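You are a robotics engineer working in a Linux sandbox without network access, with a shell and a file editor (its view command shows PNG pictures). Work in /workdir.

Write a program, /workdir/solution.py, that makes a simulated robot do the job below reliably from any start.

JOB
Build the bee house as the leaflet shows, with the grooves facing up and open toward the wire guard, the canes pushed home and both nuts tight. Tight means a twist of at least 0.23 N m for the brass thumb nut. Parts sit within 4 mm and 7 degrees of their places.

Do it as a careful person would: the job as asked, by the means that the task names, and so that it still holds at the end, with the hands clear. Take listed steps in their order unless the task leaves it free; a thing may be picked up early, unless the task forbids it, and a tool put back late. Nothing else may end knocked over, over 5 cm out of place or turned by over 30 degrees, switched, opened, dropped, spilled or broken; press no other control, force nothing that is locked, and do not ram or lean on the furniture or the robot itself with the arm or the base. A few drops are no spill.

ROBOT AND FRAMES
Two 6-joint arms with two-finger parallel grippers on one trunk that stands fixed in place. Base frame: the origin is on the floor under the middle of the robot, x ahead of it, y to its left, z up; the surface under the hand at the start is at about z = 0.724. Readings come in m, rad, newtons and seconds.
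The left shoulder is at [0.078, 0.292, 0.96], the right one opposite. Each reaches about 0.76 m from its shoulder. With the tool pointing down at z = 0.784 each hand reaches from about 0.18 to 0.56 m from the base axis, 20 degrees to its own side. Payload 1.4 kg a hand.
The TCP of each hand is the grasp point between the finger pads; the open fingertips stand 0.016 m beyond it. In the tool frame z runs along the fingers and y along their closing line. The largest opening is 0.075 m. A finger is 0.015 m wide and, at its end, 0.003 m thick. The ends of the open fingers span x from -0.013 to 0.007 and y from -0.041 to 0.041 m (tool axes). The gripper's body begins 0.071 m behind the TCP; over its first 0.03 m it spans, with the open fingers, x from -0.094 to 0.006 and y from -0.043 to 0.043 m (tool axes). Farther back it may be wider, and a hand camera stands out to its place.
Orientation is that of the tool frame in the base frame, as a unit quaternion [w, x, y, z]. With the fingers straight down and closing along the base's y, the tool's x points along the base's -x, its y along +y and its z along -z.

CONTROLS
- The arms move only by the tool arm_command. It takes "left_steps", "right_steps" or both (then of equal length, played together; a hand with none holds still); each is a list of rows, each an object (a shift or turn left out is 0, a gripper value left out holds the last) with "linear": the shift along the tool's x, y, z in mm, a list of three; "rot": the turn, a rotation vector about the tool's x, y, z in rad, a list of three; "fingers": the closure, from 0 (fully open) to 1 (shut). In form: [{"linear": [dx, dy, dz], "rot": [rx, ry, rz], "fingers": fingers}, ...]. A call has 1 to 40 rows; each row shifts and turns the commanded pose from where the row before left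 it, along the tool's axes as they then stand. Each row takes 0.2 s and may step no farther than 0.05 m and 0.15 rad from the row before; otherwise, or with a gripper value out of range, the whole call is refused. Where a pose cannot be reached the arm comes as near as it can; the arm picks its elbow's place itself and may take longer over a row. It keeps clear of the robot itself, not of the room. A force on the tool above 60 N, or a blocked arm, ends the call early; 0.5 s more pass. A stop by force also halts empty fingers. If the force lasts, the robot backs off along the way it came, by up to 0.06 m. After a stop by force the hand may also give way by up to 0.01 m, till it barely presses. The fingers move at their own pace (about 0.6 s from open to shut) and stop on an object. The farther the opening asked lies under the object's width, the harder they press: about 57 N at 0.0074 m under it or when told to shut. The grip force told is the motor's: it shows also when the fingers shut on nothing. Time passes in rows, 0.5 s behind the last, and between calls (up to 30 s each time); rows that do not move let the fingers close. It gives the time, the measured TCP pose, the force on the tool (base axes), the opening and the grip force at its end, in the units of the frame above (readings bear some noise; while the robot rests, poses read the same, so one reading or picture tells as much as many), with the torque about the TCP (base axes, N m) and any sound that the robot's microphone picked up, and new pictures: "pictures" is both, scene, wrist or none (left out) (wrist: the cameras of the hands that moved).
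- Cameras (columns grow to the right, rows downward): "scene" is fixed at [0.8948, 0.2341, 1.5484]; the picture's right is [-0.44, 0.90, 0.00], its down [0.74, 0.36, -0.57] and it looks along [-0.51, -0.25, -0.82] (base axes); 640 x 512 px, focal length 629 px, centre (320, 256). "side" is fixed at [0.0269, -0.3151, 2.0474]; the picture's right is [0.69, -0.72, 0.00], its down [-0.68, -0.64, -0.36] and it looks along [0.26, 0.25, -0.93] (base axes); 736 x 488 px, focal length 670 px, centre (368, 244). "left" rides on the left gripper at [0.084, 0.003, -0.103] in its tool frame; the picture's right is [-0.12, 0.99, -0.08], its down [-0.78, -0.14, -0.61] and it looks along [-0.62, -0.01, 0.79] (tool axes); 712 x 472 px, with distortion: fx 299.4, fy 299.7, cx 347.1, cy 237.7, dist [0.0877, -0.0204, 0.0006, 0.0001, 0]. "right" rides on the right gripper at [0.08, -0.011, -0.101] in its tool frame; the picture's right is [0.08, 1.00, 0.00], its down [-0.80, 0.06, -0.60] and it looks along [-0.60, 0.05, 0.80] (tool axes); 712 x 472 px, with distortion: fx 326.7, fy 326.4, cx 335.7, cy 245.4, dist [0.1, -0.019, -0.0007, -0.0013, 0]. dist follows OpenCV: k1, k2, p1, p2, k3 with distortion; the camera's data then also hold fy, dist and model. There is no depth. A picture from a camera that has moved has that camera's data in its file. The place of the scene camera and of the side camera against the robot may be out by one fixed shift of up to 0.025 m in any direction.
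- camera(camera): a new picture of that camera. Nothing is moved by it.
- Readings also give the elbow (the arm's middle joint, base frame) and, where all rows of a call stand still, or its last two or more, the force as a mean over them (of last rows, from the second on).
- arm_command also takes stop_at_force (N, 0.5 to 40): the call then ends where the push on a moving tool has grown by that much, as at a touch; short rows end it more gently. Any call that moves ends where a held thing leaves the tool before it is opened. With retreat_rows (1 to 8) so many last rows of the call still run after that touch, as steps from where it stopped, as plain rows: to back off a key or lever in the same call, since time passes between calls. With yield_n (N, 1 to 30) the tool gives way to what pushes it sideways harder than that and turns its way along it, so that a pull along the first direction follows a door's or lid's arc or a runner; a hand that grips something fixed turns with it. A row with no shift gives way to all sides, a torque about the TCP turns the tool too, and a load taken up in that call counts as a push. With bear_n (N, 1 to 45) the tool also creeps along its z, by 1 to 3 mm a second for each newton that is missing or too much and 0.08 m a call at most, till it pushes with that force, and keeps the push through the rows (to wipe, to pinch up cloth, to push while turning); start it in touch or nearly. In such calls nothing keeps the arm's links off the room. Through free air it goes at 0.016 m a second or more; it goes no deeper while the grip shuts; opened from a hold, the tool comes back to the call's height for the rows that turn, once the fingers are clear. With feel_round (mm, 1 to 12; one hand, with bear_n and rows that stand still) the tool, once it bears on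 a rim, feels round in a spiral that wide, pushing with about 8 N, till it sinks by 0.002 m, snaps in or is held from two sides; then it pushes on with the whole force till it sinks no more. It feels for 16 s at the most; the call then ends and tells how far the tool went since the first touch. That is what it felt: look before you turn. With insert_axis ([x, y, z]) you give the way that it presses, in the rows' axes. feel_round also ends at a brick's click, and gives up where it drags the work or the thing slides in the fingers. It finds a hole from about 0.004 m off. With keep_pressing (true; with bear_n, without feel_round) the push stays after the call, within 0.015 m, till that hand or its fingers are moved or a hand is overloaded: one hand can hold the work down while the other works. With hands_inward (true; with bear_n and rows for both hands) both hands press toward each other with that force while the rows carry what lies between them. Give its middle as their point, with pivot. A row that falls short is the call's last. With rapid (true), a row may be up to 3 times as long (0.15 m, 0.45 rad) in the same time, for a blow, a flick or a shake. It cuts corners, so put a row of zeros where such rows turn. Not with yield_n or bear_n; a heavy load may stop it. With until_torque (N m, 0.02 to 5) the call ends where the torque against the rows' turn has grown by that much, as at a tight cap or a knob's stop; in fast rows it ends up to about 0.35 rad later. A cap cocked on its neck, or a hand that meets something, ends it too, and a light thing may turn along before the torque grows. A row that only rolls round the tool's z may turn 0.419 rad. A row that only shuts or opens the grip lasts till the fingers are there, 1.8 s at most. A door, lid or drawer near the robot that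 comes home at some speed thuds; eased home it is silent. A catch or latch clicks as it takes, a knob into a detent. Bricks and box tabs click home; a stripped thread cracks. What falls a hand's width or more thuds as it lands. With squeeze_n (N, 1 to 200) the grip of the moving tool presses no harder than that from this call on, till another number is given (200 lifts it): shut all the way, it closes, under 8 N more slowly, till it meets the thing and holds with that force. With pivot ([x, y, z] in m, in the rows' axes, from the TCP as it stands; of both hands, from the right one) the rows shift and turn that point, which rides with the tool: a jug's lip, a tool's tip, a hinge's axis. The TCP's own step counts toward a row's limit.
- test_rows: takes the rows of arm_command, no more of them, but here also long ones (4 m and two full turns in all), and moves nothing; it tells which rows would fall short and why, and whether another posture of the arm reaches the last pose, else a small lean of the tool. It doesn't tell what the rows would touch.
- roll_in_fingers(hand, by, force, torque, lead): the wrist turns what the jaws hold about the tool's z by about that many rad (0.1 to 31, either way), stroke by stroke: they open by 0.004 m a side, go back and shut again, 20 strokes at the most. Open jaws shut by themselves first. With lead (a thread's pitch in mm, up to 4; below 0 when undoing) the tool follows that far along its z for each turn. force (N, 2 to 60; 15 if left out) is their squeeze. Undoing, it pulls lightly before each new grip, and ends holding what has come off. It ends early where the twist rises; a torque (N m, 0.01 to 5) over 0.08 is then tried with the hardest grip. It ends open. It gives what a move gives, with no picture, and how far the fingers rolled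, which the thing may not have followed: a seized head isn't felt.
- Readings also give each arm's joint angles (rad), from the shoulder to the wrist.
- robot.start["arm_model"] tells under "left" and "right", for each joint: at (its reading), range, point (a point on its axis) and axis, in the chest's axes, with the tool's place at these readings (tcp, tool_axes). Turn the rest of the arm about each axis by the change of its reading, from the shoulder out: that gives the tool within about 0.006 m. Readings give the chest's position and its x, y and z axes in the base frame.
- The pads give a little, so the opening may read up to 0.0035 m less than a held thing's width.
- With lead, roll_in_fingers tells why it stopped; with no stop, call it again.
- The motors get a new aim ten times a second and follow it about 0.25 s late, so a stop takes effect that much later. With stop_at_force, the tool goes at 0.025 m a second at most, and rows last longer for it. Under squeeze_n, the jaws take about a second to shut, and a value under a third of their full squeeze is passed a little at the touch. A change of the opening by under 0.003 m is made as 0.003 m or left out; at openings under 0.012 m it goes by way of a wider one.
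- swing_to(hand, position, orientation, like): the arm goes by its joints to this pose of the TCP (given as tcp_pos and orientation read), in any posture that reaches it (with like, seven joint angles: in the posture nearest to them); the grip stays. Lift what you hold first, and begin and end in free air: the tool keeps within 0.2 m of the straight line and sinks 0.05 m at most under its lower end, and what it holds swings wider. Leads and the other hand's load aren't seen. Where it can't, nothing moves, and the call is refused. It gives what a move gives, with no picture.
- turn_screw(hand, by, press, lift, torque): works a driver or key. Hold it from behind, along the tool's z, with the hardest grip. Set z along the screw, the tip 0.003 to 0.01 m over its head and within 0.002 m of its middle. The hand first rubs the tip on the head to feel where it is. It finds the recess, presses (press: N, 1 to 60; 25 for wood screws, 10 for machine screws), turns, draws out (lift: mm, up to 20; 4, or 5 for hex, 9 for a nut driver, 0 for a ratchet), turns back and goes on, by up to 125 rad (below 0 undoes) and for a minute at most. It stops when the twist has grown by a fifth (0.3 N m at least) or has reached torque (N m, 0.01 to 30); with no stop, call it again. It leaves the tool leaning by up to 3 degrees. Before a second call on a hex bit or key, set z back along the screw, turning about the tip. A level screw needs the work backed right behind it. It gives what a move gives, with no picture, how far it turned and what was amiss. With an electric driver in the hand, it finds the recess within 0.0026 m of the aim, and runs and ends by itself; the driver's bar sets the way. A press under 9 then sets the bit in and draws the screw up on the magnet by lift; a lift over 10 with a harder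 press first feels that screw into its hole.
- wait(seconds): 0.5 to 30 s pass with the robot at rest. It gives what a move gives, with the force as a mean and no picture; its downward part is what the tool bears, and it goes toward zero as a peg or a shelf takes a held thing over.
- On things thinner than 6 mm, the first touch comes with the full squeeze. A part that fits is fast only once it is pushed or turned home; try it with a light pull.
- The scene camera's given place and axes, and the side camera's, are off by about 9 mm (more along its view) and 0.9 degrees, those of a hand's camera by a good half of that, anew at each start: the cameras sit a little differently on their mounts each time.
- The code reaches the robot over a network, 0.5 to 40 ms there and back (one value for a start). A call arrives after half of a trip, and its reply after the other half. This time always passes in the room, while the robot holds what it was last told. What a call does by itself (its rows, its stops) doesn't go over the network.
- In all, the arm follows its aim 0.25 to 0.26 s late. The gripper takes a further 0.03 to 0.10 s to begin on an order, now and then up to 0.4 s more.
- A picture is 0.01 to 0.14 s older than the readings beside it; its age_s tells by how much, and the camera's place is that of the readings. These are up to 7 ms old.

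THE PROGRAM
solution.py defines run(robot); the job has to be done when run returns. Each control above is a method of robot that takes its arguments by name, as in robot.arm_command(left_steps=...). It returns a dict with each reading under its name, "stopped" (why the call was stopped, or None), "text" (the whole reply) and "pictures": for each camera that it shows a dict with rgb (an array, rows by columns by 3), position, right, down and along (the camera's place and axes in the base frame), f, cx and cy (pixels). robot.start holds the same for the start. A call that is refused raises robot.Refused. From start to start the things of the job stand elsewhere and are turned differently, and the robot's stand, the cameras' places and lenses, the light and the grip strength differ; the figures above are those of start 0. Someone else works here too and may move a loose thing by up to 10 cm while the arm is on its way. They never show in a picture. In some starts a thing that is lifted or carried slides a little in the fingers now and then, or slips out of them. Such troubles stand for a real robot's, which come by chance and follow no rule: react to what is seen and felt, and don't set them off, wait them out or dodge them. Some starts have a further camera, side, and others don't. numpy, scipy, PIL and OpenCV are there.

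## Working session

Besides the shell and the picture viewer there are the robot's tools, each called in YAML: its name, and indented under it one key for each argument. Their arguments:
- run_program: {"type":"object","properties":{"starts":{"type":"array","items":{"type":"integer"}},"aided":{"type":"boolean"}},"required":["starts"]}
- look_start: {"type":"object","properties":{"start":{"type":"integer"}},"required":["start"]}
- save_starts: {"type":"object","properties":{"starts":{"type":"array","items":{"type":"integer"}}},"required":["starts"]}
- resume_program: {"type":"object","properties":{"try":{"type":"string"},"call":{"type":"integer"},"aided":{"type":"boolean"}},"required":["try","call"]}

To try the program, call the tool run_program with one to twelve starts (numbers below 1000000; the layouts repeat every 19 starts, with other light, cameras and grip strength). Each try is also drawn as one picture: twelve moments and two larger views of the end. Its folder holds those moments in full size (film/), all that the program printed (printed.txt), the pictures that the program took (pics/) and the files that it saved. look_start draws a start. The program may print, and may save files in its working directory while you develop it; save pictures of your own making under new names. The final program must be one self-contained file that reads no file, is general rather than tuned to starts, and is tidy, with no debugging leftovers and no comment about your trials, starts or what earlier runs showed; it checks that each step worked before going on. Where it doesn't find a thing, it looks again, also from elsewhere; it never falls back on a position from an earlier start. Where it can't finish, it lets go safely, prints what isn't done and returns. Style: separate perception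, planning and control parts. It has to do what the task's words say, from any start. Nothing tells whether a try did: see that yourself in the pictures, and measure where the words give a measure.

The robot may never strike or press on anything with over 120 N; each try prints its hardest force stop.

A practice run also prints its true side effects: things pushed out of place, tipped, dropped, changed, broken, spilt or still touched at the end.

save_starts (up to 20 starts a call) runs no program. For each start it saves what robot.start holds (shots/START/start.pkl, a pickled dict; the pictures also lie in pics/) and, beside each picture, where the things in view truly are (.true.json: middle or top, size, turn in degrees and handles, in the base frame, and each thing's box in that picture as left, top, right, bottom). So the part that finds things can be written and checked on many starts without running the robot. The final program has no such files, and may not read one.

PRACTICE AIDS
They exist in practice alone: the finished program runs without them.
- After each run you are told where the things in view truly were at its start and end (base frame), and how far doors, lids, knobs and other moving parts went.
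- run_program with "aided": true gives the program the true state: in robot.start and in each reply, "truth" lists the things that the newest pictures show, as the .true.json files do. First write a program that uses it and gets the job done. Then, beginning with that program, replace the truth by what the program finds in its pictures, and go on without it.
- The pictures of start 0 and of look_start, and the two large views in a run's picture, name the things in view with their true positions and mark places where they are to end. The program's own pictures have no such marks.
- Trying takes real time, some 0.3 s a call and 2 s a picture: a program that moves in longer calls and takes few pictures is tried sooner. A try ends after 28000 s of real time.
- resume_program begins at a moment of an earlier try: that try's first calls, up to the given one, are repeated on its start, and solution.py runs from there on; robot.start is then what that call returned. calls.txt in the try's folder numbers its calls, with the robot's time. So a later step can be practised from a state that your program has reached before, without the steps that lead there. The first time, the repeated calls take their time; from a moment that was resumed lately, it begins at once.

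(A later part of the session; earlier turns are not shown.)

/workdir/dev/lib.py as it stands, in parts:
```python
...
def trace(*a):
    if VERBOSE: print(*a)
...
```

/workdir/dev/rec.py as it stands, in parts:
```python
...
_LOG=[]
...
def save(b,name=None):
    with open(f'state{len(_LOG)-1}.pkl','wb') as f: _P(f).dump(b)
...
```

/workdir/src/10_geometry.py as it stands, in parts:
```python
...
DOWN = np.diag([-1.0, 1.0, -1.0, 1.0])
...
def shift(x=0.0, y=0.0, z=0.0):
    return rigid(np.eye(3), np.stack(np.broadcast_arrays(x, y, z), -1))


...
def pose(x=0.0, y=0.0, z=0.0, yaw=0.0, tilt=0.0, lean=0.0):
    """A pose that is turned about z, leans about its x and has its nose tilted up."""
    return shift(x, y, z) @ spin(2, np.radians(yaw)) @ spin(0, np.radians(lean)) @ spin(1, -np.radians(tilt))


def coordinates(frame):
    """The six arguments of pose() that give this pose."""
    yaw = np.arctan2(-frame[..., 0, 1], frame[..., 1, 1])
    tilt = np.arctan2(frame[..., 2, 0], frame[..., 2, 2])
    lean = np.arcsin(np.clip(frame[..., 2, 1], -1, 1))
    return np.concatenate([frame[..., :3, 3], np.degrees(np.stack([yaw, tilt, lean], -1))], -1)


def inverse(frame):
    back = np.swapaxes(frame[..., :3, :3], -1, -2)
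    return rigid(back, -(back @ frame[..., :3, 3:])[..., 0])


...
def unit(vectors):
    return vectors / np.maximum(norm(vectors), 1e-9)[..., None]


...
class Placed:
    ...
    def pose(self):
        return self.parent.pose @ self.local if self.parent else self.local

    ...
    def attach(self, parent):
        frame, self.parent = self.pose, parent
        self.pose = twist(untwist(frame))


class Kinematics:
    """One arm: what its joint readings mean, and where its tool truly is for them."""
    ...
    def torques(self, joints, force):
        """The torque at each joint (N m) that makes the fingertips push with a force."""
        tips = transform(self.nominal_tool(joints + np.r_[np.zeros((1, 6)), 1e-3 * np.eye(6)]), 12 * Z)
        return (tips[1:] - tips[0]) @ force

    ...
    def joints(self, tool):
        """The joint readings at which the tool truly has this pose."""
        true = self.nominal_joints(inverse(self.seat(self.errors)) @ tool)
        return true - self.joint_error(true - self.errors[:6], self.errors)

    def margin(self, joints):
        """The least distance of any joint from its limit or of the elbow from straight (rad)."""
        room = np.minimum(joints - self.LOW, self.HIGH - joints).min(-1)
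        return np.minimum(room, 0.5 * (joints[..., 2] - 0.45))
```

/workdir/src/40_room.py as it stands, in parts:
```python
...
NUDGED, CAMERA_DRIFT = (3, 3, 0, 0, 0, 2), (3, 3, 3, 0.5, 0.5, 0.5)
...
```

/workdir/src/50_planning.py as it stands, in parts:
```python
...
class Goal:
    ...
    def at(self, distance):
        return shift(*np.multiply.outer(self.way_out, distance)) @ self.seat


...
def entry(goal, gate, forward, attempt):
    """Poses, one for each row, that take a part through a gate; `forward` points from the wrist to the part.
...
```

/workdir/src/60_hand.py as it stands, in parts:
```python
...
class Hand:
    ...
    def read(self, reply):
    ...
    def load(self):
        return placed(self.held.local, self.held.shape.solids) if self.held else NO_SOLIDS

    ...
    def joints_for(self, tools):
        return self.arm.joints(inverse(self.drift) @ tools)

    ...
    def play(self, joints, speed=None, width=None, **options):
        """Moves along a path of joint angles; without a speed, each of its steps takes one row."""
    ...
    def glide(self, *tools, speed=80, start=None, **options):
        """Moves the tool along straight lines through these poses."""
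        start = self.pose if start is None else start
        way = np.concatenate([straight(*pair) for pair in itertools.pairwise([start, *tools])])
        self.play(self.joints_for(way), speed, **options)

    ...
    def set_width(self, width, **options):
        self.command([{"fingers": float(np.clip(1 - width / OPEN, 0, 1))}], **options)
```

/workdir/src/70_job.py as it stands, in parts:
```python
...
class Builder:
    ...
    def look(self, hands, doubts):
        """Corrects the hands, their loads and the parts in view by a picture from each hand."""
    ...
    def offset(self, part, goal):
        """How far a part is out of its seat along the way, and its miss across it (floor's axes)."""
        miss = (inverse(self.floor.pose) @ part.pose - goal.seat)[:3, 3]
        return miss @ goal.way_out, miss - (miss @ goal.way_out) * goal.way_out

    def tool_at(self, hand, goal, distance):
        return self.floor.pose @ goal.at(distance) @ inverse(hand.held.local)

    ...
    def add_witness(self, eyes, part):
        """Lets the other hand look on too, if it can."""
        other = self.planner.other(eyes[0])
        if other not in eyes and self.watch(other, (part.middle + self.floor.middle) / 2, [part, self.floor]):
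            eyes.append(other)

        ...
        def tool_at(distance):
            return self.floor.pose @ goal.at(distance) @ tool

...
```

```bash
cd /workdir && cat src/35_calibration.py; cat mk dev/rec.py dev/e5.py dev/e6.py dev/e7.py dev/sub.py; cat tr ov py
```

```text
# =============================================================================
# Perception: calibration of both arms from the room's texture
# =============================================================================

def feature_tracks(views):
    """Points seen in three or more views, each as a list of (view number, ray)."""
    sift = cv2.SIFT_create(nfeatures=1800, contrastThreshold=0.012, enable_precise_upscale=True)
    features = []
    for view in views:
        grey = cv2.cvtColor(view.rgb, cv2.COLOR_RGB2GRAY)
        keys, codes = sift.detectAndCompute(grey, cv2.erode(view.clear * (grey > 25), np.ones((7, 7))))
        features.append((view.rays([key.pt for key in keys]), np.sqrt(codes / codes.sum(1, keepdims=True))))
    groups = {}
    for i, j in itertools.combinations(range(len(views)), 2):
        (rays_i, codes_i), (rays_j, codes_j) = features[i], features[j]
        likeness = codes_i @ codes_j.T
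        partner, rival = likeness.argmax(1), likeness.argmax(0)
        second, first = np.partition(likeness, -2, axis=1)[:, -2:].T
        own = np.flatnonzero((1 - first < 0.6 * (1 - second)) & (rival[partner] == np.arange(len(partner))))
        plane = unit(np.cross(views[i].eye - views[j].eye, rotate(views[i].pose, rays_i[own])))
        own = own[np.abs(dot(plane, unit(rotate(views[j].pose, rays_j[partner[own]])))) < 0.25]
        if len(own) < 15:
            continue
        _, agree = cv2.findEssentialMat(rays_i[own, :2], rays_j[partner[own], :2], np.eye(3), cv2.USAC_MAGSAC,
                                        0.999, 0.003)
        if agree is None or agree.sum() < 13:
            continue
        for a in own[agree[:, 0] > 0]:
            ends = (i, a), (j, partner[a])
            group = frozenset().union(*(groups.get(end, {end}) for end in ends))
            groups.update(dict.fromkeys(group, group))
    return [[(i, features[i][0][a]) for i, a in sorted(group)] for group in dict.fromkeys(groups.values())
            if 3 <= len(group) == len({i for i, _ in group})]


def triangulate(eyes, rays):
    across = np.eye(3) - rays[:, :, None] * rays[:, None, :]
    return np.linalg.solve(across.sum(0) + 1e-9 * np.eye(3), np.einsum("nij,nj->i", across, eyes))


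class Calibration:
    """Bundle adjustment over the arms' errors, each camera pose, the table's height and the room's points."""

    JITTER = np.r_[0.7, 0.7, 0.7, 0.002, 0.002, 0.002]

    def __init__(self, views):
        self.views = views
        self.arms = list(dict.fromkeys(view.arm for view in views))
        for arm in self.arms:
            brackets = np.array([view.bracket for view in views if view.arm is arm])
            arm.bracket = rigid(Rotation.from_matrix(brackets[:, :3, :3]).mean().as_matrix(), brackets[:, :3, 3].mean(0))
        self.spread = np.concatenate([arm.SPREAD for arm in self.arms] + [self.JITTER] * len(views) + [[30.0]])
        self.usual = np.concatenate([arm.USUAL for arm in self.arms] + [np.zeros(6 * len(views)), [720.0]])
        self.state = self.usual.copy()
        self.gather_points()
        for scale in (20, 12, 8, 5, 3, 2, 1.5, 1, 1, 0.7):
            self.improve(scale)
        self.publish()

    def level(self, feet):
        """Levels the room by points of the table top, each given with the views that fixed its place."""
        for point, views in feet:
            local = np.array([transform(inverse(view.pose), point) for view in views])
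            self.rays = np.r_[self.rays, local[:, :2] / local[:, 2:]]
            self.view_of = np.r_[self.view_of, [self.views.index(view) for view in views]]
            self.point_of = np.r_[self.point_of, [len(self.points)] * len(views)]
            self.points, self.on_table = np.r_[self.points, [point]], np.r_[self.on_table, True]
        self.state[-1] = np.median(self.points[self.on_table, 2])
        for scale in (3, 1.5, 1, 0.7, 0.7):
            self.improve(scale)
        self.publish()
        return self.points[self.on_table]

    def publish(self):
        for arm, errors in zip(self.arms, self.arm_errors(self.state)):
            arm.errors = errors
        for view, frame in zip(self.views, self.cameras(self.state)):
            view.pose = frame
        self.table = self.state[-1]

    def arm_errors(self, state):
        return np.split(state[..., :len(self.arms) * len(Kinematics.USUAL)], len(self.arms), -1)

    def cameras(self, state):
        errors = dict(zip(self.arms, self.arm_errors(state)))
        jitters = np.split(state[..., -1 - 6 * len(self.views):-1], len(self.views), -1)
        return np.array([view.arm.tool(view.joints, errors[view.arm]) @ view.arm.mount(errors[view.arm]) @ twist(jitter)
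                         for view, jitter in zip(self.views, jitters)])

    def gather_points(self):
        points, sightings = [], []
        for track in feature_tracks(self.views):
            eyes = np.array([self.views[i].eye for i, _ in track])
            rays = unit(np.array([rotate(self.views[i].pose, ray) for i, ray in track]))
            point = triangulate(eyes, rays)
            if dot(unit(point - eyes), rays).min() > 0.99 and 60 < norm(point - eyes).min() < 2500:
                sightings += [(i, len(points), *ray[:2]) for i, ray in track]
                points.append(point)
        sightings = np.array(sightings)
        self.points, self.rays = np.array(points), sightings[:, 2:]
        self.view_of, self.point_of = sightings[:, :2].T.astype(int)
        self.on_table = np.zeros(len(points), bool)

    def improve(self, scale):
        cameras, count = self.cameras(self.state), len(self.points)
        nudged = self.cameras(self.state + np.diag(self.spread) * 1e-3)
        slopes = np.array([untwist(inverse(camera) @ near).T * 1e3 for camera, near in zip(cameras, nudged)])
        back = inverse(cameras)[self.view_of]
        local = np.einsum("nij,nj->ni", back[:, :3, :3], self.points[self.point_of]) + back[:, :3, 3]
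        depth = np.maximum(local[:, 2], 20)[:, None]
        error = 320 * (local[:, :2] / depth - self.rays)
        self.misfit = norm(error)
        root = 1 / (0.5 * np.hypot(1, self.misfit / scale))[:, None]
        by_local = np.dstack([np.eye(2) + 0 * error[..., None], -local[:, :2] / depth]) * (320 * root / depth)[..., None]
        by_point = by_local @ back[:, :3, :3]
        by_camera = np.dstack([-by_local, np.cross(by_local, local[:, None])])
        own = np.zeros((len(cameras), 6, 7))
        np.add.at(own, self.view_of, by_camera.mT @ np.dstack([by_camera, error * root]))
        point = np.tile(np.c_[np.eye(3) / 200 ** 2, np.zeros(3)], (count, 1, 1))
        np.add.at(point, self.point_of, by_point.mT @ np.dstack([by_point, error * root]))
        link = np.zeros((count, 3, len(cameras), 6))
        link[self.point_of, :, self.view_of] = by_point.mT @ by_camera
        link = link.reshape(count, 3, -1) @ slopes.reshape(-1, len(self.state))
        normal = np.sum(slopes.mT @ own[..., :6] @ slopes, 0) + np.eye(len(self.state))
        gradient = np.sum(slopes.mT @ own[..., 6:], 0)[:, 0] + (self.state - self.usual) / self.spread
        rise = self.points[:, 2] - self.state[-1]
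        weight = 6 * self.on_table / (1 + (rise / (2 * scale)) ** 2)
        point[:, 2, 2:] += np.c_[weight, weight * rise]
        link[:, 2, -1] -= weight * self.spread[-1]
        normal[-1, -1] += weight.sum() * self.spread[-1] ** 2
        gradient[-1] -= weight @ rise * self.spread[-1]
        solved = np.linalg.solve(point[..., :3], np.dstack([link, point[..., 3]]))
        reduced = link.reshape(3 * count, -1).T @ solved.reshape(3 * count, -1)
        step = -np.linalg.solve(normal - reduced[:, :-1], gradient - reduced[:, -1])
        self.state = self.state + step * self.spread
        self.points = self.points - solved @ np.r_[step, 1.0]
#!/bin/bash
cd /workdir; if [ -z "$1" ]; then cat src/*.py > solution.py; else cat src/*.py dev/rec.py dev/$1.py > solution.py; fi; python3 -m py_compile solution.py && wc -l solution.py

import pickle as _pk, time as _tm, os as _os, traceback as _tb
np.set_printoptions(precision=2,suppress=True,linewidth=200)
_LOG=[]
def _fmt(a):
    if isinstance(a,np.ndarray): return '['+' '.join(f'{v:.1f}' if abs(v)>=1 else f'{v:.2f}' for v in a.ravel())+']'
    if isinstance(a,(float,np.floating)): return f'{a:.2f}'
    return str(a)
def trace(*a):
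    with open('trace.txt','a') as f: f.write(f'{max(len(_LOG)-1,0)} '+' '.join(map(_fmt,a))+'\n')
def trace_look(b,hands,focus,fit):
    held=[h.held for h in hands if h.held]
    trace('    look',*[x for h in hands for x in (h.side[0],(h.pose-h.arm.tool(h.joints))[:3,3])],*[f"{'*' if p in focus or p in held else ''}{p.shape.name[:2]+p.shape.name[-2:]}:{fit.quality(p):.2f}/{fit.seen[p]:.0f}" for p in fit.parts[:5]])
    for h in hands:
        v=h.view;im=cv2.resize(v.rgb[...,::-1],None,fx=2,fy=2,interpolation=cv2.INTER_CUBIC)
        for p in fit.parts:
            e=visible_edges(p,v,face_planes(solids_of(b.room.parts,p)))
            if not len(e): continue
            px,off,tr,sh=match_edges(e,v,1.5)
            for u,o,t in zip(v.project(e['point'])*2+.5,off,tr): cv2.circle(im,tuple(int(round(a*8)) for a in u),9,(255,0,0) if abs(o)<1 and t>.4 else (0,0,255),-1,cv2.LINE_AA,3)
        cv2.imwrite(f'o{len(_LOG)-1:04d}_{h.side[0]}.jpg',im[::-1,::-1],[cv2.IMWRITE_JPEG_QUALITY,85])
class Rec:
    def __init__(s,robot):
        s._r=robot;s.start=robot.start;s.Refused=robot.Refused;s.log=_LOG;s.log.append(('start',{},s.strip(robot.start)));s.spent=0
    def strip(s,r):
        if not isinstance(r,dict): return r
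        r=dict(r);P={}
        for k,v in (r.get('pictures') or {}).items():
            P[k]={a:b for a,b in v.items() if a!='rgb'};P[k]['file']=f'k{len(s.log):04d}_{k}.jpg'
            cv2.imwrite(P[k]['file'],np.asarray(v['rgb'],np.uint8)[...,::-1],[cv2.IMWRITE_JPEG_QUALITY,96,cv2.IMWRITE_JPEG_SAMPLING_FACTOR,cv2.IMWRITE_JPEG_SAMPLING_FACTOR_444])
        r['pictures']=P
        return r
    def __getattr__(s,name):
        f=getattr(s._r,name)
        def call(**kw):
            t=_tm.time();r=f(**kw);s.spent+=_tm.time()-t;s.log.append((name,kw,s.strip(r)));return r
        return call
    def dump(s): _pk.dump(s.log,open('rec.pkl','wb'))
class _P(_pk.Pickler):
    def persistent_id(s,o):
        if isinstance(o,Shape): return ('shape',o.name)
        if isinstance(o,Rec): return ('robot','')
        if isinstance(o,type) and globals().get(o.__name__) is o and o.__module__==Shape.__module__: return ('class',o.__name__)
        if isinstance(o,np.ndarray) and o.size>100000: return ('zeros',o.shape)
def save(b,name=None):
    with open(f'state{len(_LOG)-1}.pkl','wb') as f: _P(f).dump(b)
def load(path,robot):
    shapes={v.name:v for v in list(globals().values()) if isinstance(v,Shape)}
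    class U(_pk.Unpickler):
        def persistent_load(s,k): return shapes[k[1]] if k[0]=='shape' else robot if k[0]=='robot' else np.broadcast_to(np.uint8(0),k[1]) if k[0]=='zeros' else globals()[k[1]]
    return U(open(path,'rb')).load()
def run(robot):
    robot=Rec(robot);t0=_tm.time()
    try: main(robot)
    except Exception: trace(_tb.format_exc(-2));print('CRASH')
    finally: robot.dump();print('real',round(_tm.time()-t0),'in calls',round(robot.spent),'calls',len(_LOG))
def main(robot):
    b=Builder(robot);b.steps=leaflet_steps()
    for goals in b.steps[:4]:
        for k in range(9):
            if not goals: break
            save(b)
            try: b.advance(goals)
            except Setback as e:
                trace('SETBACK',e)
                if 'moved' not in str(e) and 'other way' not in str(e): return
    save(b);b.bring_floor_near();save(b)
def main(robot):
    b=load('/workdir/runs/030_start1/state9.pkl',robot)
    for goals in b.steps[7:8]:
        for k in range(6):
            if not goals: break
            save(b)
            b.advance(goals)
    save(b);self=b
    cost, goal, part, hand, grasp = self.planner.choose(b.steps[8])
    trace("PLAN", part.shape.name, hand.side, cost, coordinates(part.pose)[[0, 1, 3]], coordinates(grasp @ DOWN)[[0, 3, 4]],goal.seat[1,3])
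    self.pick(hand,part,grasp)
    risk = self.planner.fitting(hand, part, goal, inverse(part.local)[None]);trace(risk)
    part.local = part.local @ inverse(alike_turns(part.shape)[risk.argmin()])
    self.travel(hand, self.tool_at(hand, goal, goal.clear), picture=True)
    self.look([hand], {self.floor: NUDGED})
    trace("   hover", coordinates(inverse(self.floor.pose @ goal.at(goal.clear)) @ part.pose), "grasp", coordinates(inverse(part.local) @ DOWN))
    b.goal=goal;save(b)
def main(robot):
    self=b=load('/workdir/runs/025_start1/state35.pkl',robot)
    hand,other=b.hands
    H=self.floor.pose@pose(0,-46,STACK_TOP,90,40)@DOWN@shift(0,0,-16)
    self.travel(other,shift(z=30)@H,0,picture=True);self.look([other],{})
    other.glide(shift(z=1)@H);trace('touch',other.force);other.press(-35*Z);trace('press',other.force,(other.pose-H)[:3,3])
    goal=leaflet_steps()[4][3]
    T=lambda d:self.floor.pose@goal.at(d)@shift(-50-3.5,0,-4)@pose(tilt=15)@pose(yaw=-90,tilt=30)@DOWN@shift(z=-16)
    hand.glide(T(14),picture=True);self.look([hand],{});hand.glide(T(-2));q=hand.joints.copy();last=q
    for f in (2,4,7,10):
        new=q+hand.arm.torques(q,f*X)/hand.STIFFNESS;hand.play(np.array([last,new]),60,picture=f in(2,10));last=new
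        if hand.picture: self.look([hand],{})
        trace('push',f,hand.force,transform(inverse(self.floor.pose)@hand.pose,16*Z))
    hand.play(np.array([last,q]),60);hand.glide(T(25),picture=True)
def sub(f,a,b,n=1):
    import glob
    f=glob.glob(f'/workdir/src/{f}*')[0] if '/' not in f else f
    s=open(f).read(); assert s.count(a)==1 or (n==0 and a in s),(f,s.count(a),a); open(f,'w').write(s.replace(a,b))
def cut(f,a,z,b):
    """replace from a up to (not including) z"""
    import glob
    f=glob.glob(f'/workdir/src/{f}*')[0] if '/' not in f else f
    s=open(f).read(); assert s.count(a)==1,(f,s.count(a),a); i=s.index(a); j=s.index(z,i+1) if z else len(s); open(f,'w').write(s[:i]+b+s[j:])
#!/bin/bash
cd /workdir; d=$(ls -d runs/${1}* | tail -1); cat $d/trace.txt
#!/bin/bash
# ov RUN scale name...   (o0013_l, k0013_left ...)
cd /workdir; rm -f tmp/a.png; python3 - "$@" <<'P'
import sys,glob,cv2,numpy as np,tools
d=sorted(glob.glob(f'runs/{sys.argv[1]}*'))[-1];ims=[]
for n in sys.argv[3:]:
    n,*crop=n.split(':');im=cv2.imread(f'{d}/{n}.jpg')
    if n[0]=='k': im=cv2.resize(im[::-1,::-1] if 'scene' not in n else im,None,fx=2,fy=2,interpolation=cv2.INTER_CUBIC)
    if crop: x0,y0,x1,y1=map(int,crop);im=im[y0:y1,x0:x1]
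    ims.append(im)
sc=float(sys.argv[2]);tools.montage(ims,min(len(ims),max(1,int(1900/(ims[0].shape[1]*sc)))),'tmp/a.png',sc)
P
#!/bin/bash
cd /workdir; PYTHONPATH=/workdir:/workdir/tmp:$PYTHONPATH exec python3 "$@"
```

```bash
cd /workdir && cat > dev/e8.py <<'E'
def main(robot):
    self=b=load('/workdir/runs/031_start1/state25.pkl',robot)
    hand,other=b.hands;goal=b.goal;part=hand.held
    eyes=[hand];self.add_witness(eyes,part);trace(len(eyes))
    def show(tag):
        self.look(eyes,{self.floor:NUDGED})
        trace(tag,coordinates(inverse(self.floor.pose@goal.seat)@part.pose),'tool',coordinates(inverse(self.floor.pose@goal.seat)@hand.pose@DOWN),hand.force,_LOG[-1][2].get('left_wrist_torque'),hand.joints)
    show('hover')
    hand.glide(self.tool_at(hand,goal,17),picture=True);show('before')
    hand.glide(self.tool_at(hand,goal,6),picture=True,speed=30);show('stab')
    trace(_LOG[-2][2].get('text'))
    save(b)
E
./mk e8
```

```text
1956 solution.py
```

resume_program:
  try: "031_start1"
  call: 294

```text
start 1: the program ran to its end; ended at 826 s after 6 calls; force stops 0; side effects: bee nut is still touched; picture: runs/032_start1/film.png
truly, at the start (base frame, m): bee house floor middle [0.513, -0.057, 0.777], turned -103.0 degrees; pale nest tray middle [0.431, 0.32, 0.722], turned -122.0 degrees; pale nest tray middle [0.394, 0.234, 0.722], turned 86.0 degrees; pale nest tray middle [0.297, -0.239, 0.722], turned 82.0 degrees; dark nest tray middle [0.291, -0.161, 0.722], turned 73.0 degrees; dark nest tray middle [0.265, -0.349, 0.722], turned 132.0 degrees; dark nest tray middle [0.367, 0.158, 0.722], turned 89.0 degrees; cane block middle [0.329, 0.079, 0.726], turned -79.0 degrees; cane block middle [0.337, -0.04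, 0.726], turned -131.0 degrees; bamboo cane middle [0.634, 0.36, 0.726], turned -104.0 degrees; bamboo cane middle [0.629, 0.33, 0.726], turned -104.0 degrees; bamboo cane middle [0.618, 0.298, 0.726], turned -104.0 degrees; bamboo cane middle [0.611, 0.267, 0.726], turned -104.0 degrees; short wall middle [0.498, -0.172, 0.765], turned -14.0 degrees; long wall middle [0.491, -0.199, 0.765], turned -14.0 degrees; short wall middle [0.484, -0.226, 0.765], turned -14.0 degrees
truly, at the end (base frame, m): bee house floor middle [0.428, -0.026, 0.777], turned -91.0 degrees; pale nest tray middle [0.432, 0.007, 0.748], turned -91.0 degrees; pale nest tray middle [0.431, 0.007, 0.764], turned -91.0 degrees; pale nest tray middle [0.431, 0.007, 0.78], turned -91.0 degrees; dark nest tray middle [0.431, -0.061, 0.748], turned -91.0 degrees; dark nest tray middle [0.431, -0.061, 0.78], turned -90.0 degrees; dark nest tray middle [0.431, -0.061, 0.764], turned -91.0 degrees; cane block middle [0.432, 0.008, 0.8], turned -90.0 degrees; cane block middle [0.43, -0.061, 0.8], turned -89.0 degrees; bamboo cane middle [0.426, 0.021, 0.799], turned -90.0 degrees; bamboo cane middle [0.424, -0.073, 0.799], turned -89.0 degrees; bamboo cane middle [0.422, -0.049, 0.799], turned -88.0 degrees; bamboo cane middle [0.426, -0.004, 0.799], turned -90.0 degrees; short wall middle [0.431, -0.096, 0.771], turned -1.0 degrees; long wall middle [0.489, -0.027, 0.771], turned 89.0 degrees; short wall middle [0.432, 0.043, 0.771], turned 0.0 degrees
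real 15 in calls 14 calls 7
```

```bash
cd /workdir && ./tr; ls runs | tail -2; ls $(ls -d runs/* | tail -1)
```

```text
0 2
2     look l [0.82 2.1 0.50] r [2.3 1.5 3.7] *nuut:0.59/78 *flor:0.75/125 roof:0.78/411 wird:0.77/87 wack:0.65/95
2 hover [1.4 1.8 26.1 0.08 -2.0 0.16] tool [2.2 0.85 54.8 60.2 0.04 0.68] [-1.0 1.9 -0.20] None [0.55 0.95 0.80 1.4 1.6 1.7]
4     look l [0.47 2.3 0.47] r [2.4 1.3 3.9] *nuut:0.65/77 *flor:0.76/123 roof:0.77/429 wird:0.76/87 wack:0.65/95
4 before [0.28 1.1 15.1 -0.19 -0.48 0.91] tool [-0.06 -0.13 44.1 60.0 1.3 -0.89] [0.80 0.50 -1.2] None [0.56 0.91 0.92 1.3 1.6 1.7]
6     look l [-0.30 0.95 0.90] r [2.6 1.2 3.8] *nuut:0.62/79 *flor:0.73/120 roof:0.76/430 wird:0.76/87 wack:0.65/95
6 stab [0.11 0.56 12.5 -0.02 -0.56 0.64] tool [-0.26 -0.43 41.4 60.0 1.1 -1.8] [1.4 -0.10 2.6] None [0.56 0.89 0.98 1.2 1.6 1.7]
6 clock: 825.9
left_tcp_pos: [0.46, 0.0039, 0.8728]
left_orientation: [0.025, -0.537, 0.843, -0.021]
left_force: [1.4, -0.1, 2.6]
left_wrist_torque: [0.01, 0.01, 0.01]
left_width: 0.0215
left_grasp_force: 53.9
left_joint angles: [0.559, 0.887, 0.0, 0.977, 1.218, 1.597, 1.691]
left_elbow: [0.25, 0.181, 1.1272]
right_tcp_pos: [0.2187, -0.1351, 0.9692]
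right_orientation: [0.372, -0.17, 0.91, 0.065]
right_force: [-0.2, -1.5, -0.5]
right_wrist_torque: [0.03, -0.02, -0.03]
right_width: 0.0749
right_grasp_force: 0.0
right_joint angles: [1.042, -0.651, 0.0, 2.431, 0.712, 2.028, 0.517]
right_elbow: [-0.011, -0.4209, 1.1702]
left joints allow a turn about the tool's z of: [0.873, -0.349]
chest position: [-0.0001, -0.0001, 0.9599]
chest axes: [[1.0, 0.0, 0.0], [0.0, 1.0, 0.0], [0.0, 0.0, 1.0]]
031_start1
032_start1
calls.txt
film
film.png
k0000_left.jpg
k0001_left.jpg
k0002_right.jpg
k0003_left.jpg
k0004_right.jpg
k0005_left.jpg
k0006_right.jpg
o0002_l.jpg
o0002_r.jpg
o0004_l.jpg
o0004_r.jpg
o0006_l.jpg
o0006_r.jpg
pics
printed.txt
rec.pkl
solution.py
state6.pkl
trace.txt
```

```bash
cd /workdir && ./ov 032 0.66 o0004_l o0006_r
```

```text
(no output)
```

View /workdir/tmp/a.png

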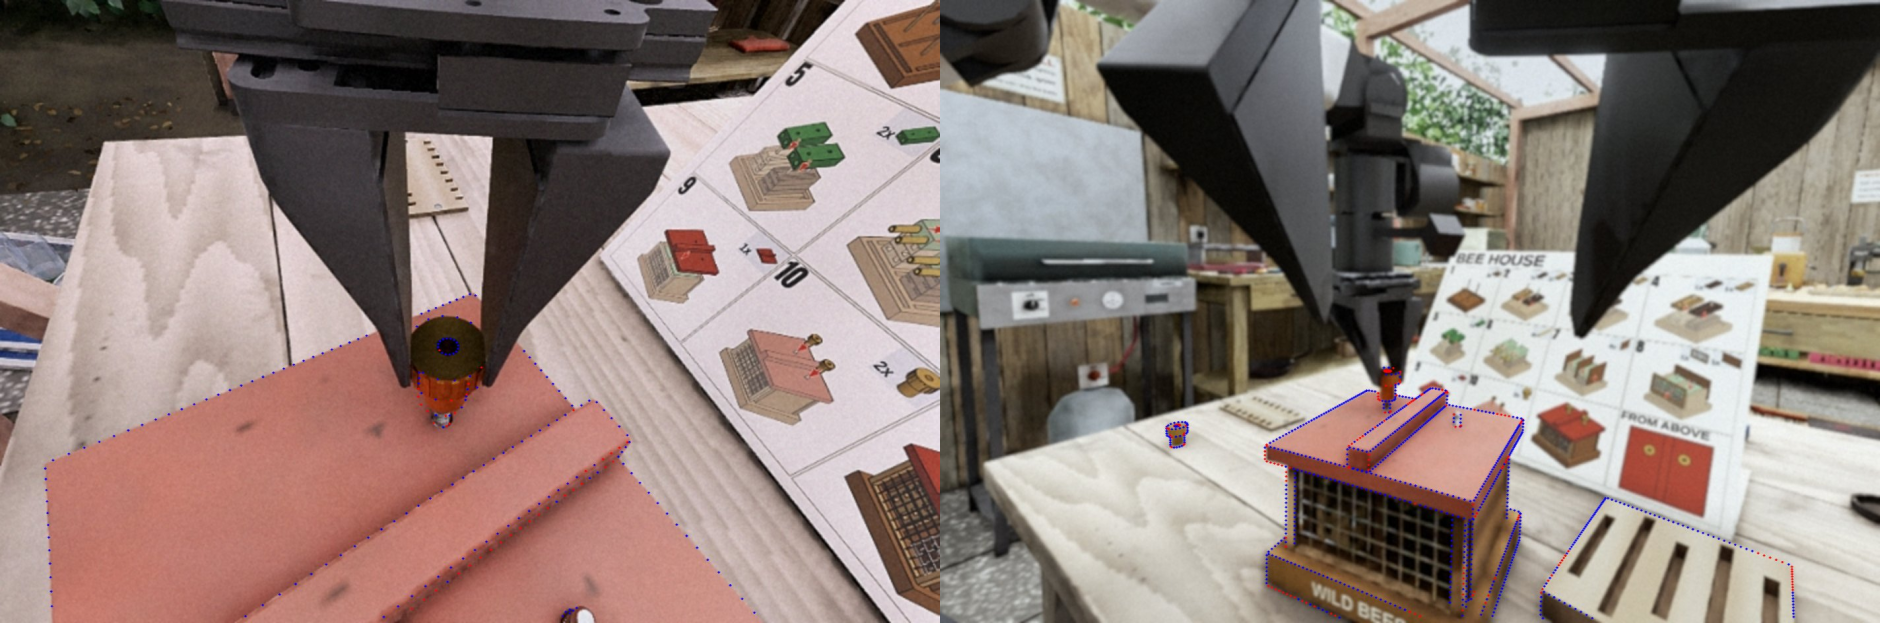

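```bash
cd /workdir && cat > tmp/n1.py <<'E'
import numpy as np
exec(open('src/10_geometry.py').read())
arm=Kinematics('left')
yaws=np.arange(-180,180,5.)
for z in (714+155,734+155):
  print('z',z)
  for x in (340,370,400,420,440,460,480):
    row=[]
    for y in (-60,-30,0,30,60,90):
        m=arm.margin(arm.joints(pose(x,y,z,yaws)@DOWN))>0.03
        runs=np.flatnonzero(np.diff(np.r_[0,m,0])).reshape(-1,2)
        row.append(','.join(f'{yaws[a]:.0f}..{yaws[b-1]:.0f}' for a,b in runs).ljust(20))
    print(x,*row)
E
./py tmp/n1.py
```

```text
z 869
340 -170..65             -170..70             -165..70             -165..75             -160..80             -155..85            
370 -170..-90,-5..70     -165..70             -165..75             -160..80             -155..80             -155..85            
400 -165..-125,30..70    -165..-85,-5..75     -160..75             -155..80             -155..85             -150..90            
420 -165..-140,50..75    -160..-110,25..75    -160..-65,-15..80    -155..80             -155..85             -150..90            
440 -160..-155,70..75    -160..-130,45..75    -155..-100,20..80    -155..-50,-20..85    -150..85             -150..90            
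460                      -160..-145,65..80    -155..-120,45..80    -150..-90,25..85     -150..-45,-15..90    -145..90            
480                                           -155..-140,70..85    -150..-115,50..85    -150..-90,30..90     -145..-55,0..90     
z 889
340 -170..65             -170..70             -165..70             -165..75             -160..80             -155..85            
370 -170..-110,10..70    -165..70             -165..75             -160..80             -155..80             -155..85            
400 -165..-135,40..70    -165..-100,15..75    -160..75             -155..80             -155..85             -150..90            
420 -165..-150,60..75    -160..-120,35..75    -160..-85,10..80     -155..80             -155..85             -150..90            
440                      -160..-140,55..75    -155..-110,35..80    -155..-80,5..85      -150..85             -150..90            
460                      -160..-160,80..80    -155..-130,55..80    -150..-105,35..85    -150..-75,10..90     -145..90            
480                                           -155..-150,80..85    -150..-125,60..85    -150..-100,40..90    -145..-75,25..90    
```

```bash
cd /workdir && cat > dev/e8.py <<'E'
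def main(robot):
    self=b=load('/workdir/runs/032_start1/state6.pkl',robot)
    hand,other=b.hands;goal=b.goal;part=hand.held
    eyes=[hand,other]
    def show(tag,look=True):
        if look: self.look(eyes,{self.floor:NUDGED})
        r=[l[2] for l in _LOG if 'left_wrist_torque' in l[2]][-1]
        trace(tag,coordinates(inverse(self.floor.pose@goal.seat)@part.pose),'tool',coordinates(inverse(self.floor.pose@goal.seat)@hand.pose@DOWN),hand.force,r.get('left_wrist_torque'),[l for l in r['text'].split('\n') if 'sound' in l or 'heard' in l])
    def T(d,a): return self.floor.pose@goal.at(d)@pose(yaw=a)@inverse(part.local)
    hand.glide(T(20,0),speed=30);show('lift0',0)
    hand.glide(T(17,0),T(17,15),T(6,15),speed=60);show('stab',0)
    hand.glide(*[T(6,a) for a in range(10,-21,-5)],start=T(6,15),speed=200);show('turned',0)
    hand.glide(T(20,-20),start=T(6,-20),speed=30,picture=True);show('lift1')
    save(b)
E
./mk e8; tail -3 runs/032_start1/calls.txt | cut -c1-150
```

```text
1958 solution.py
298 824.0 s camera
299 825.9 s arm_command
300 825.9 s camera
```

resume_program:
  try: "032_start1"
  call: 300

```text
start 1: the program ran to its end; ended at 835 s after 5 calls; force stops 0; side effects: bee nut is still touched; picture: runs/033_start1/film.png
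truly, at the start (base frame, m): bee house floor middle [0.513, -0.057, 0.777], turned -103.0 degrees; pale nest tray middle [0.431, 0.32, 0.722], turned -122.0 degrees; pale nest tray middle [0.394, 0.234, 0.722], turned 86.0 degrees; pale nest tray middle [0.297, -0.239, 0.722], turned 82.0 degrees; dark nest tray middle [0.291, -0.161, 0.722], turned 73.0 degrees; dark nest tray middle [0.265, -0.349, 0.722], turned 132.0 degrees; dark nest tray middle [0.367, 0.158, 0.722], turned 89.0 degrees; cane block middle [0.329, 0.079, 0.726], turned -79.0 degrees; cane block middle [0.337, -0.04, 0.726], turned -131.0 degrees; bamboo cane middle [0.634, 0.36, 0.726], turned -104.0 degrees; bamboo cane middle [0.629, 0.33, 0.726], turned -104.0 degrees; bamboo cane middle [0.618, 0.298, 0.726], turned -104.0 degrees; bamboo cane middle [0.611, 0.267, 0.726], turned -104.0 degrees; short wall middle [0.498, -0.172, 0.765], turned -14.0 degrees; long wall middle [0.491, -0.199, 0.765], turned -14.0 degrees; short wall middle [0.484, -0.226, 0.765], turned -14.0 degrees
truly, at the end (base frame, m): bee house floor middle [0.428, -0.026, 0.777], turned -91.0 degrees; pale nest tray middle [0.432, 0.007, 0.748], turned -91.0 degrees; pale nest tray middle [0.431, 0.007, 0.764], turned -91.0 degrees; pale nest tray middle [0.431, 0.007, 0.78], turned -91.0 degrees; dark nest tray middle [0.431, -0.061, 0.748], turned -91.0 degrees; dark nest tray middle [0.431, -0.061, 0.78], turned -90.0 degrees; dark nest tray middle [0.431, -0.061, 0.764], turned -91.0 degrees; cane block middle [0.432, 0.008, 0.8], turned -90.0 degrees; cane block middle [0.43, -0.061, 0.8], turned -89.0 degrees; bamboo cane middle [0.426, 0.021, 0.799], turned -90.0 degrees; bamboo cane middle [0.424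, -0.073, 0.799], turned -89.0 degrees; bamboo cane middle [0.422, -0.049, 0.799], turned -88.0 degrees; bamboo cane middle [0.426, -0.004, 0.799], turned -90.0 degrees; short wall middle [0.431, -0.096, 0.771], turned -1.0 degrees; long wall middle [0.489, -0.027, 0.771], turned 89.0 degrees; short wall middle [0.432, 0.043, 0.771], turned 0.0 degrees
real 31 in calls 30 calls 6
```

```bash
cd /workdir && ./tr
```

```text
1 lift0 [0.30 1.6 17.2 0.13 -0.27 0.42] tool [-0.20 0.72 46.1 60.1 1.1 -2.2] [-0.10 0.30 -0.20] [0.01, 0.0, 0.02] []
2 stab [0.07 0.72 12.2 14.8 0.42 0.35] tool [-0.54 -0.32 41.2 74.8 1.4 -2.8] [1.4 0.30 4.6] [0.08, 0.11, 0.01] []
3 turned [0.62 -1.1 12.1 -20.3 0.22 -0.18] tool [-0.29 -1.4 41.0 39.7 0.82 -2.9] [-2.0 1.3 0.70] [-0.01, 0.05, -0.01] []
5     look l [0.49 1.2 0.79] r [2.6 1.0 4.1] *nuut:0.64/78 *flor:0.77/130 roof:0.75/413 nuut:0.71/81 wack:0.66/123
5 lift1 [1.6 -0.99 20.3 -19.8 -0.07 -0.65] tool [0.85 -1.0 49.3 40.1 0.37 -2.5] [-1.9 1.7 -1.7] [-0.04, -0.04, 0.02] []
```

```bash
cd /workdir && cat > dev/e8.py <<'E'
def main(robot):
    self=b=load('/workdir/runs/032_start1/state6.pkl',robot)
    hand,other=b.hands;goal=b.goal;part=hand.held
    eyes=[hand,other]
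    def show(tag,look=True):
        if look: self.look(eyes,{self.floor:NUDGED}|({} if hand.held else {part:(1,1,3,3,3,0)}))
        r=[l[2] for l in _LOG if 'left_wrist_torque' in l[2]][-1]
        trace(tag,coordinates(inverse(self.floor.pose@goal.seat)@part.pose),'tool',coordinates(inverse(self.floor.pose@goal.seat)@hand.pose@DOWN),hand.force,r.get('left_wrist_torque'),hand.width,[l for l in r['text'].split('\n') if not l.startswith(('left','right','chest','clock'))])
    G=inverse(part.local)
    def T(d,a): return self.floor.pose@goal.at(d)@pose(yaw=a)@G
    hand.glide(T(17,0),T(17,15),T(8,15),speed=60);show('stab',0)
    for k in range(9):
        hand.glide(*[T(7,a) for a in range(10,-31,-5)],start=T(8,15),speed=300);show('turned',0)
        d=self.offset(part,goal)[0]
        hand.glide(T(d+6,-30),start=T(7,-30),speed=60);show('lift',0)
        hand.glide(T(d-2,-30),start=T(d+6,-30),speed=60)
        hand.set_width(32);part.attach(self.floor);hand.held=None
        hand.glide(*[T(d,a) for a in range(-30,16,5)],speed=300,picture=k%4==0);show('open',k%4==0)
        hand.set_width(0);hand.held=part;part.attach(hand)
    save(b)
E
./mk e8
```

```text
1964 solution.py
```

resume_program:
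  try: "032_start1"
  call: 300

```text
start 1: the program ran to its end; ended at 914 s after 58 calls; force stops 0; side effects: bee nut is still touched; picture: runs/034_start1/film.png
truly, at the start (base frame, m): bee house floor middle [0.513, -0.057, 0.777], turned -103.0 degrees; pale nest tray middle [0.431, 0.32, 0.722], turned -122.0 degrees; pale nest tray middle [0.394, 0.234, 0.722], turned 86.0 degrees; pale nest tray middle [0.297, -0.239, 0.722], turned 82.0 degrees; dark nest tray middle [0.291, -0.161, 0.722], turned 73.0 degrees; dark nest tray middle [0.265, -0.349, 0.722], turned 132.0 degrees; dark nest tray middle [0.367, 0.158, 0.722], turned 89.0 degrees; cane block middle [0.329, 0.079, 0.726], turned -79.0 degrees; cane block middle [0.337, -0.04, 0.726], turned -131.0 degrees; bamboo cane middle [0.634, 0.36, 0.726], turned -104.0 degrees; bamboo cane middle [0.629, 0.33, 0.726], turned -104.0 degrees; bamboo cane middle [0.618, 0.298, 0.726], turned -104.0 degrees; bamboo cane middle [0.611, 0.267, 0.726], turned -104.0 degrees; short wall middle [0.498, -0.172, 0.765], turned -14.0 degrees; long wall middle [0.491, -0.199, 0.765], turned -14.0 degrees; short wall middle [0.484, -0.226, 0.765], turned -14.0 degrees
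truly, at the end (base frame, m): bee house floor middle [0.425, -0.031, 0.777], turned -92.0 degrees; pale nest tray middle [0.43, 0.003, 0.748], turned -92.0 degrees; pale nest tray middle [0.43, 0.003, 0.764], turned -92.0 degrees; pale nest tray middle [0.43, 0.003, 0.78], turned -92.0 degrees; dark nest tray middle [0.428, -0.066, 0.748], turned -93.0 degrees; dark nest tray middle [0.428, -0.066, 0.78], turned -91.0 degrees; dark nest tray middle [0.428, -0.066, 0.764], turned -92.0 degrees; cane block middle [0.43, 0.003, 0.8], turned -92.0 degrees; cane block middle [0.427, -0.066, 0.8], turned -91.0 degrees; bamboo cane middle [0.425, 0.016, 0.799], turned -92.0 degrees; bamboo cane middle [0.421, -0.078, 0.799], turned -91.0 degrees; bamboo cane middle [0.42, -0.053, 0.799], turned -91.0 degrees; bamboo cane middle [0.424, -0.009, 0.799], turned -92.0 degrees; short wall middle [0.427, -0.1, 0.771], turned -2.0 degrees; long wall middle [0.487, -0.034, 0.771], turned 88.0 degrees; short wall middle [0.431, 0.037, 0.771], turned -2.0 degrees
real 353 in calls 352 calls 59
```

```bash
cd /workdir && ./tr
```

```text
1 stab [0.99 0.04 12.3 14.9 0.21 0.25] tool [0.48 -0.92 41.3 74.9 1.2 -2.7] [0.80 0.60 6.0] [0.09, 0.07, 0.01] 21.50 []
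2 turned [0.19 -2.7 12.0 -30.2 0.46 -0.37] tool [-0.81 -2.7 41.0 29.8 0.77 -3.2] [-4.1 3.1 0.20] [0.0, 0.04, 0.02] 21.50 []
3 lift [0.24 -1.7 15.8 -30.2 -0.11 -0.16] tool [-0.56 -2.0 44.8 29.8 0.67 -2.6] [5.6 -3.3 0.20] [0.0, 0.07, -0.03] 21.50 []
7     look l [0.68 1.7 0.02] r [2.6 1.2 4.0] *flor:0.73/115 *nuut:0.64/89 roof:0.79/415 wird:0.78/87 wack:0.63/95
7 open [-1.0 -0.07 6.1 -30.0 -1.5 -1.9] tool [1.2 -0.59 42.1 74.9 0.96 -2.7] [4.1 -2.8 0.60] [-0.02, 0.06, -0.04] 32.50 []
9 turned [-0.68 -0.13 5.4 -74.7 -0.98 -1.9] tool [-0.19 -0.49 40.4 30.2 1.0 -2.8] [4.7 -1.6 3.9] [0.11, 0.18, 0.05] 22.00 []
10 lift [-1.1 0.10 5.3 -74.7 -1.1 -2.0] tool [-0.48 -0.30 40.2 30.2 0.93 -2.6] [-2.4 1.4 0.30] [0.05, 0.02, -0.01] 22.00 []
13 open [0.82 -0.99 4.0 -74.9 -0.54 -1.6] tool [-0.17 -1.4 36.5 74.8 1.2 -2.9] [-5.0 2.6 0.40] [-0.01, -0.02, -0.01] 32.00 []
15 turned [0.28 -1.7 3.8 -118.9 -0.41 -1.7] tool [-1.4 -0.99 37.3 30.8 0.90 -2.7] [0.70 -0.20 2.7] [0.37, 0.35, 0.02] 21.70 []
16 lift [0.42 -1.3 3.9 -119.4 -0.48 -2.0] tool [-1.2 -0.69 37.4 30.4 0.85 -2.5] [-1.5 0.90 0.40] [0.11, 0.03, 0.02] 21.70 []
19 open [1.3 -1.9 2.0 -119.4 -0.33 -1.6] tool [-0.08 -0.14 32.5 74.9 1.1 -2.5] [-4.5 3.2 -0.90] [-0.02, -0.01, 0.02] 31.70 []
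21 turned [-0.24 -2.0 1.5 -163.9 -0.24 -2.2] tool [-0.81 -0.45 32.4 30.4 1.2 -2.1] [-6.1 3.8 -0.40] [0.05, -0.04, 0.09] 22.00 []
22 lift [0.06 -1.8 1.9 -163.9 -0.23 -2.2] tool [-0.50 -0.25 32.8 30.3 1.2 -2.1] [-1.4 1.3 0.00] [0.12, -0.02, 0.05] 22.00 []
25 open [-0.13 -2.6 -2.1 -164.1 0.08 -1.6] tool [-0.40 -0.50 31.1 74.8 0.74 -2.8] [3.2 -0.70 0.00] [0.0, 0.02, -0.02] 32.20 []
27 turned [-1.8 -1.7 -2.1 151.1 0.60 -1.9] tool [-0.38 -0.34 31.2 30.1 0.92 -2.2] [-0.60 -0.20 0.60] [0.31, 0.24, 0.05] 21.70 []
28 lift [-1.4 -2.0 -1.9 151.1 0.43 -1.8] tool [0.01 -0.52 31.4 30.1 0.87 -2.4] [7.7 -4.4 3.5] [0.54, 0.47, 0.0] 21.70 []
32     look l [1.0 1.8 0.39] r [2.2 0.99 4.0] *flor:0.68/119 *nuut:0.29/48 roof:0.79/408 wird:0.78/87 wack:0.62/95
32 open [-3.0 0.56 -17.8 151.0 -3.2 2.1] tool [0.16 -0.69 29.3 74.6 0.63 -2.6] [-0.50 -0.80 0.60] [-0.01, 0.07, 0.01] 31.80 []
34 turned [-1.4 3.4 -17.9 106.1 -2.4 1.9] tool [-0.35 -0.14 28.9 30.3 1.0 -2.1] [-1.9 1.5 -2.8] [-0.01, 0.0, 0.05] 22.10 []
35 lift [-0.78 2.8 -19.2 105.8 -2.9 1.6] tool [-0.08 -0.48 27.6 30.0 1.3 -2.6] [-0.50 0.30 3.6] [0.41, 0.16, 0.04] 22.10 []
38 open [1.0 0.76 -28.3 105.7 -3.8 1.4] tool [1.4 0.09 15.9 74.8 0.87 -2.7] [0.30 -0.60 -0.10] [0.0, 0.01, 0.02] 32.20 []
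40 turned [0.65 2.7 -27.0 60.8 -2.8 2.5] tool [0.27 1.1 17.4 30.0 0.85 -1.2] [0.60 -0.40 -4.0] [0.13, 0.09, 0.02] 20.60 []
41 lift [2.3 0.58 -28.9 60.7 -3.1 0.84] tool [0.85 -0.17 15.4 29.9 1.4 -2.9] [3.8 -1.9 5.1] [0.44, 0.37, -0.01] 20.60 []
44 open [4.2 -3.7 -28.8 60.5 -4.0 -0.01] tool [5.3 3.2 16.0 74.8 1.0 -3.6] [1.7 0.70 3.6] [0.03, 0.07, -0.04] 31.70 []
46 turned [-3.1 -1.3 -27.0 15.7 -4.5 2.1] tool [1.7 3.6 17.2 30.3 1.2 -0.98] [2.5 -1.8 -5.4] [-0.07, -0.16, 0.02] 21.00 []
47 lift [-1.5 -2.3 -28.9 15.8 -3.7 1.0] tool [2.5 3.2 15.3 30.3 1.8 -2.2] [5.3 -3.0 4.7] [0.44, 0.28, 0.03] 21.10 []
50 open [0.72 -8.1 -28.6 15.2 -3.3 -0.97] tool [6.2 9.6 15.8 75.0 2.2 -3.7] [2.7 1.7 6.2] [0.09, 0.03, -0.11] 32.20 []
52 turned [-7.8 0.14 -12.2 -29.6 -4.3 0.35] tool [8.2 8.6 32.1 30.4 2.8 -1.9] [0.90 1.7 -0.90] [0.05, 0.02, 0.02] 0.00 []
53 lift [-5.8 -1.4 -17.0 -29.6 -3.2 0.10] tool [9.5 7.6 27.4 30.4 3.1 -3.0] [1.6 1.1 2.9] [-0.01, 0.02, -0.01] 0.00 []
57     look l [2.8 5.8 0.19] r [3.7 5.2 5.7] *flor:0.50/121 *nuut:0.18/51 roof:0.80/394 wird:0.48/86 wack:0.37/94
57 open [-10.9 -11.5 -20.5 -29.7 -5.4 -12.9] tool [-0.59 4.9 17.9 77.4 0.78 -2.5] [1.3 -0.10 -0.40] [0.0, -0.02, 0.01] 32.00 []
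```

```bash
cd /workdir && ./ov 034 1.5 o0007_l:530:400:830:720 o0007_r:560:440:860:760 o0032_l:530:400:830:720 o0032_r:560:440:860:760
```

```text
(no output)
```

View /workdir/tmp/a.png

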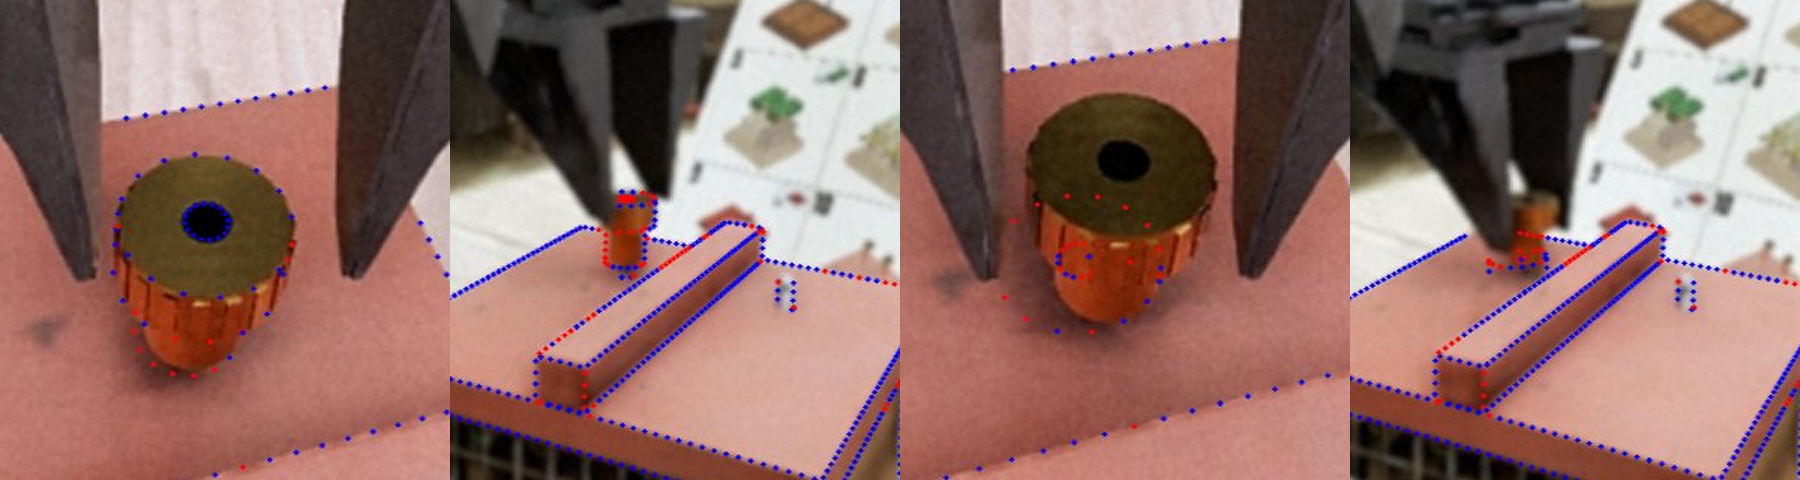

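```bash
cd /workdir && cat > dev/e8.py <<'E'
def main(robot):
    self=b=load('/workdir/runs/032_start1/state6.pkl',robot)
    hand,other=b.hands;goal=b.goal;part=hand.held
    eyes=[hand,other]
    def show(*tag):
        trace(*tag,coordinates(inverse(self.floor.pose@goal.seat)@part.pose)[:3],hand.force)
    G=inverse(part.local);forward=unit(-part.local[0, :3] * [1, 1, 0]);trace(forward)
    for k,(dx,dy) in enumerate([(0,0),(1.5,0),(0,1.5),(-1.5,0),(0,-1.5)]):
      for mode in (0,1):
        if mode==0:
            way=shift(dx,dy)@entry(goal,12,forward,1);F=np.zeros(len(way))
        else:
            n=np.arange(30);r=np.interp(n,[0,3,24,29],[0,2,4.5,1]);a=n*np.pi/3
            way=shift(dx+r*np.cos(a),dy+r*np.sin(a))@goal.at(np.interp(n,[0,3],[14,12]));F=np.interp(n,[1,4,29],[0,2,3])
        tools=self.floor.pose@way@G
        hand.glide(shift(z=10)@hand.pose,shift(z=4)@tools[0],tools[0])
        q=hand.joints_for(tools);q=np.array([j+hand.arm.torques(j,-f*Z)/hand.STIFFNESS for j,f in zip(q,F)])
        hand.play(q);show(mode,dx,dy)
    save(b)
E
./mk e8
```

```text
1963 solution.py
```

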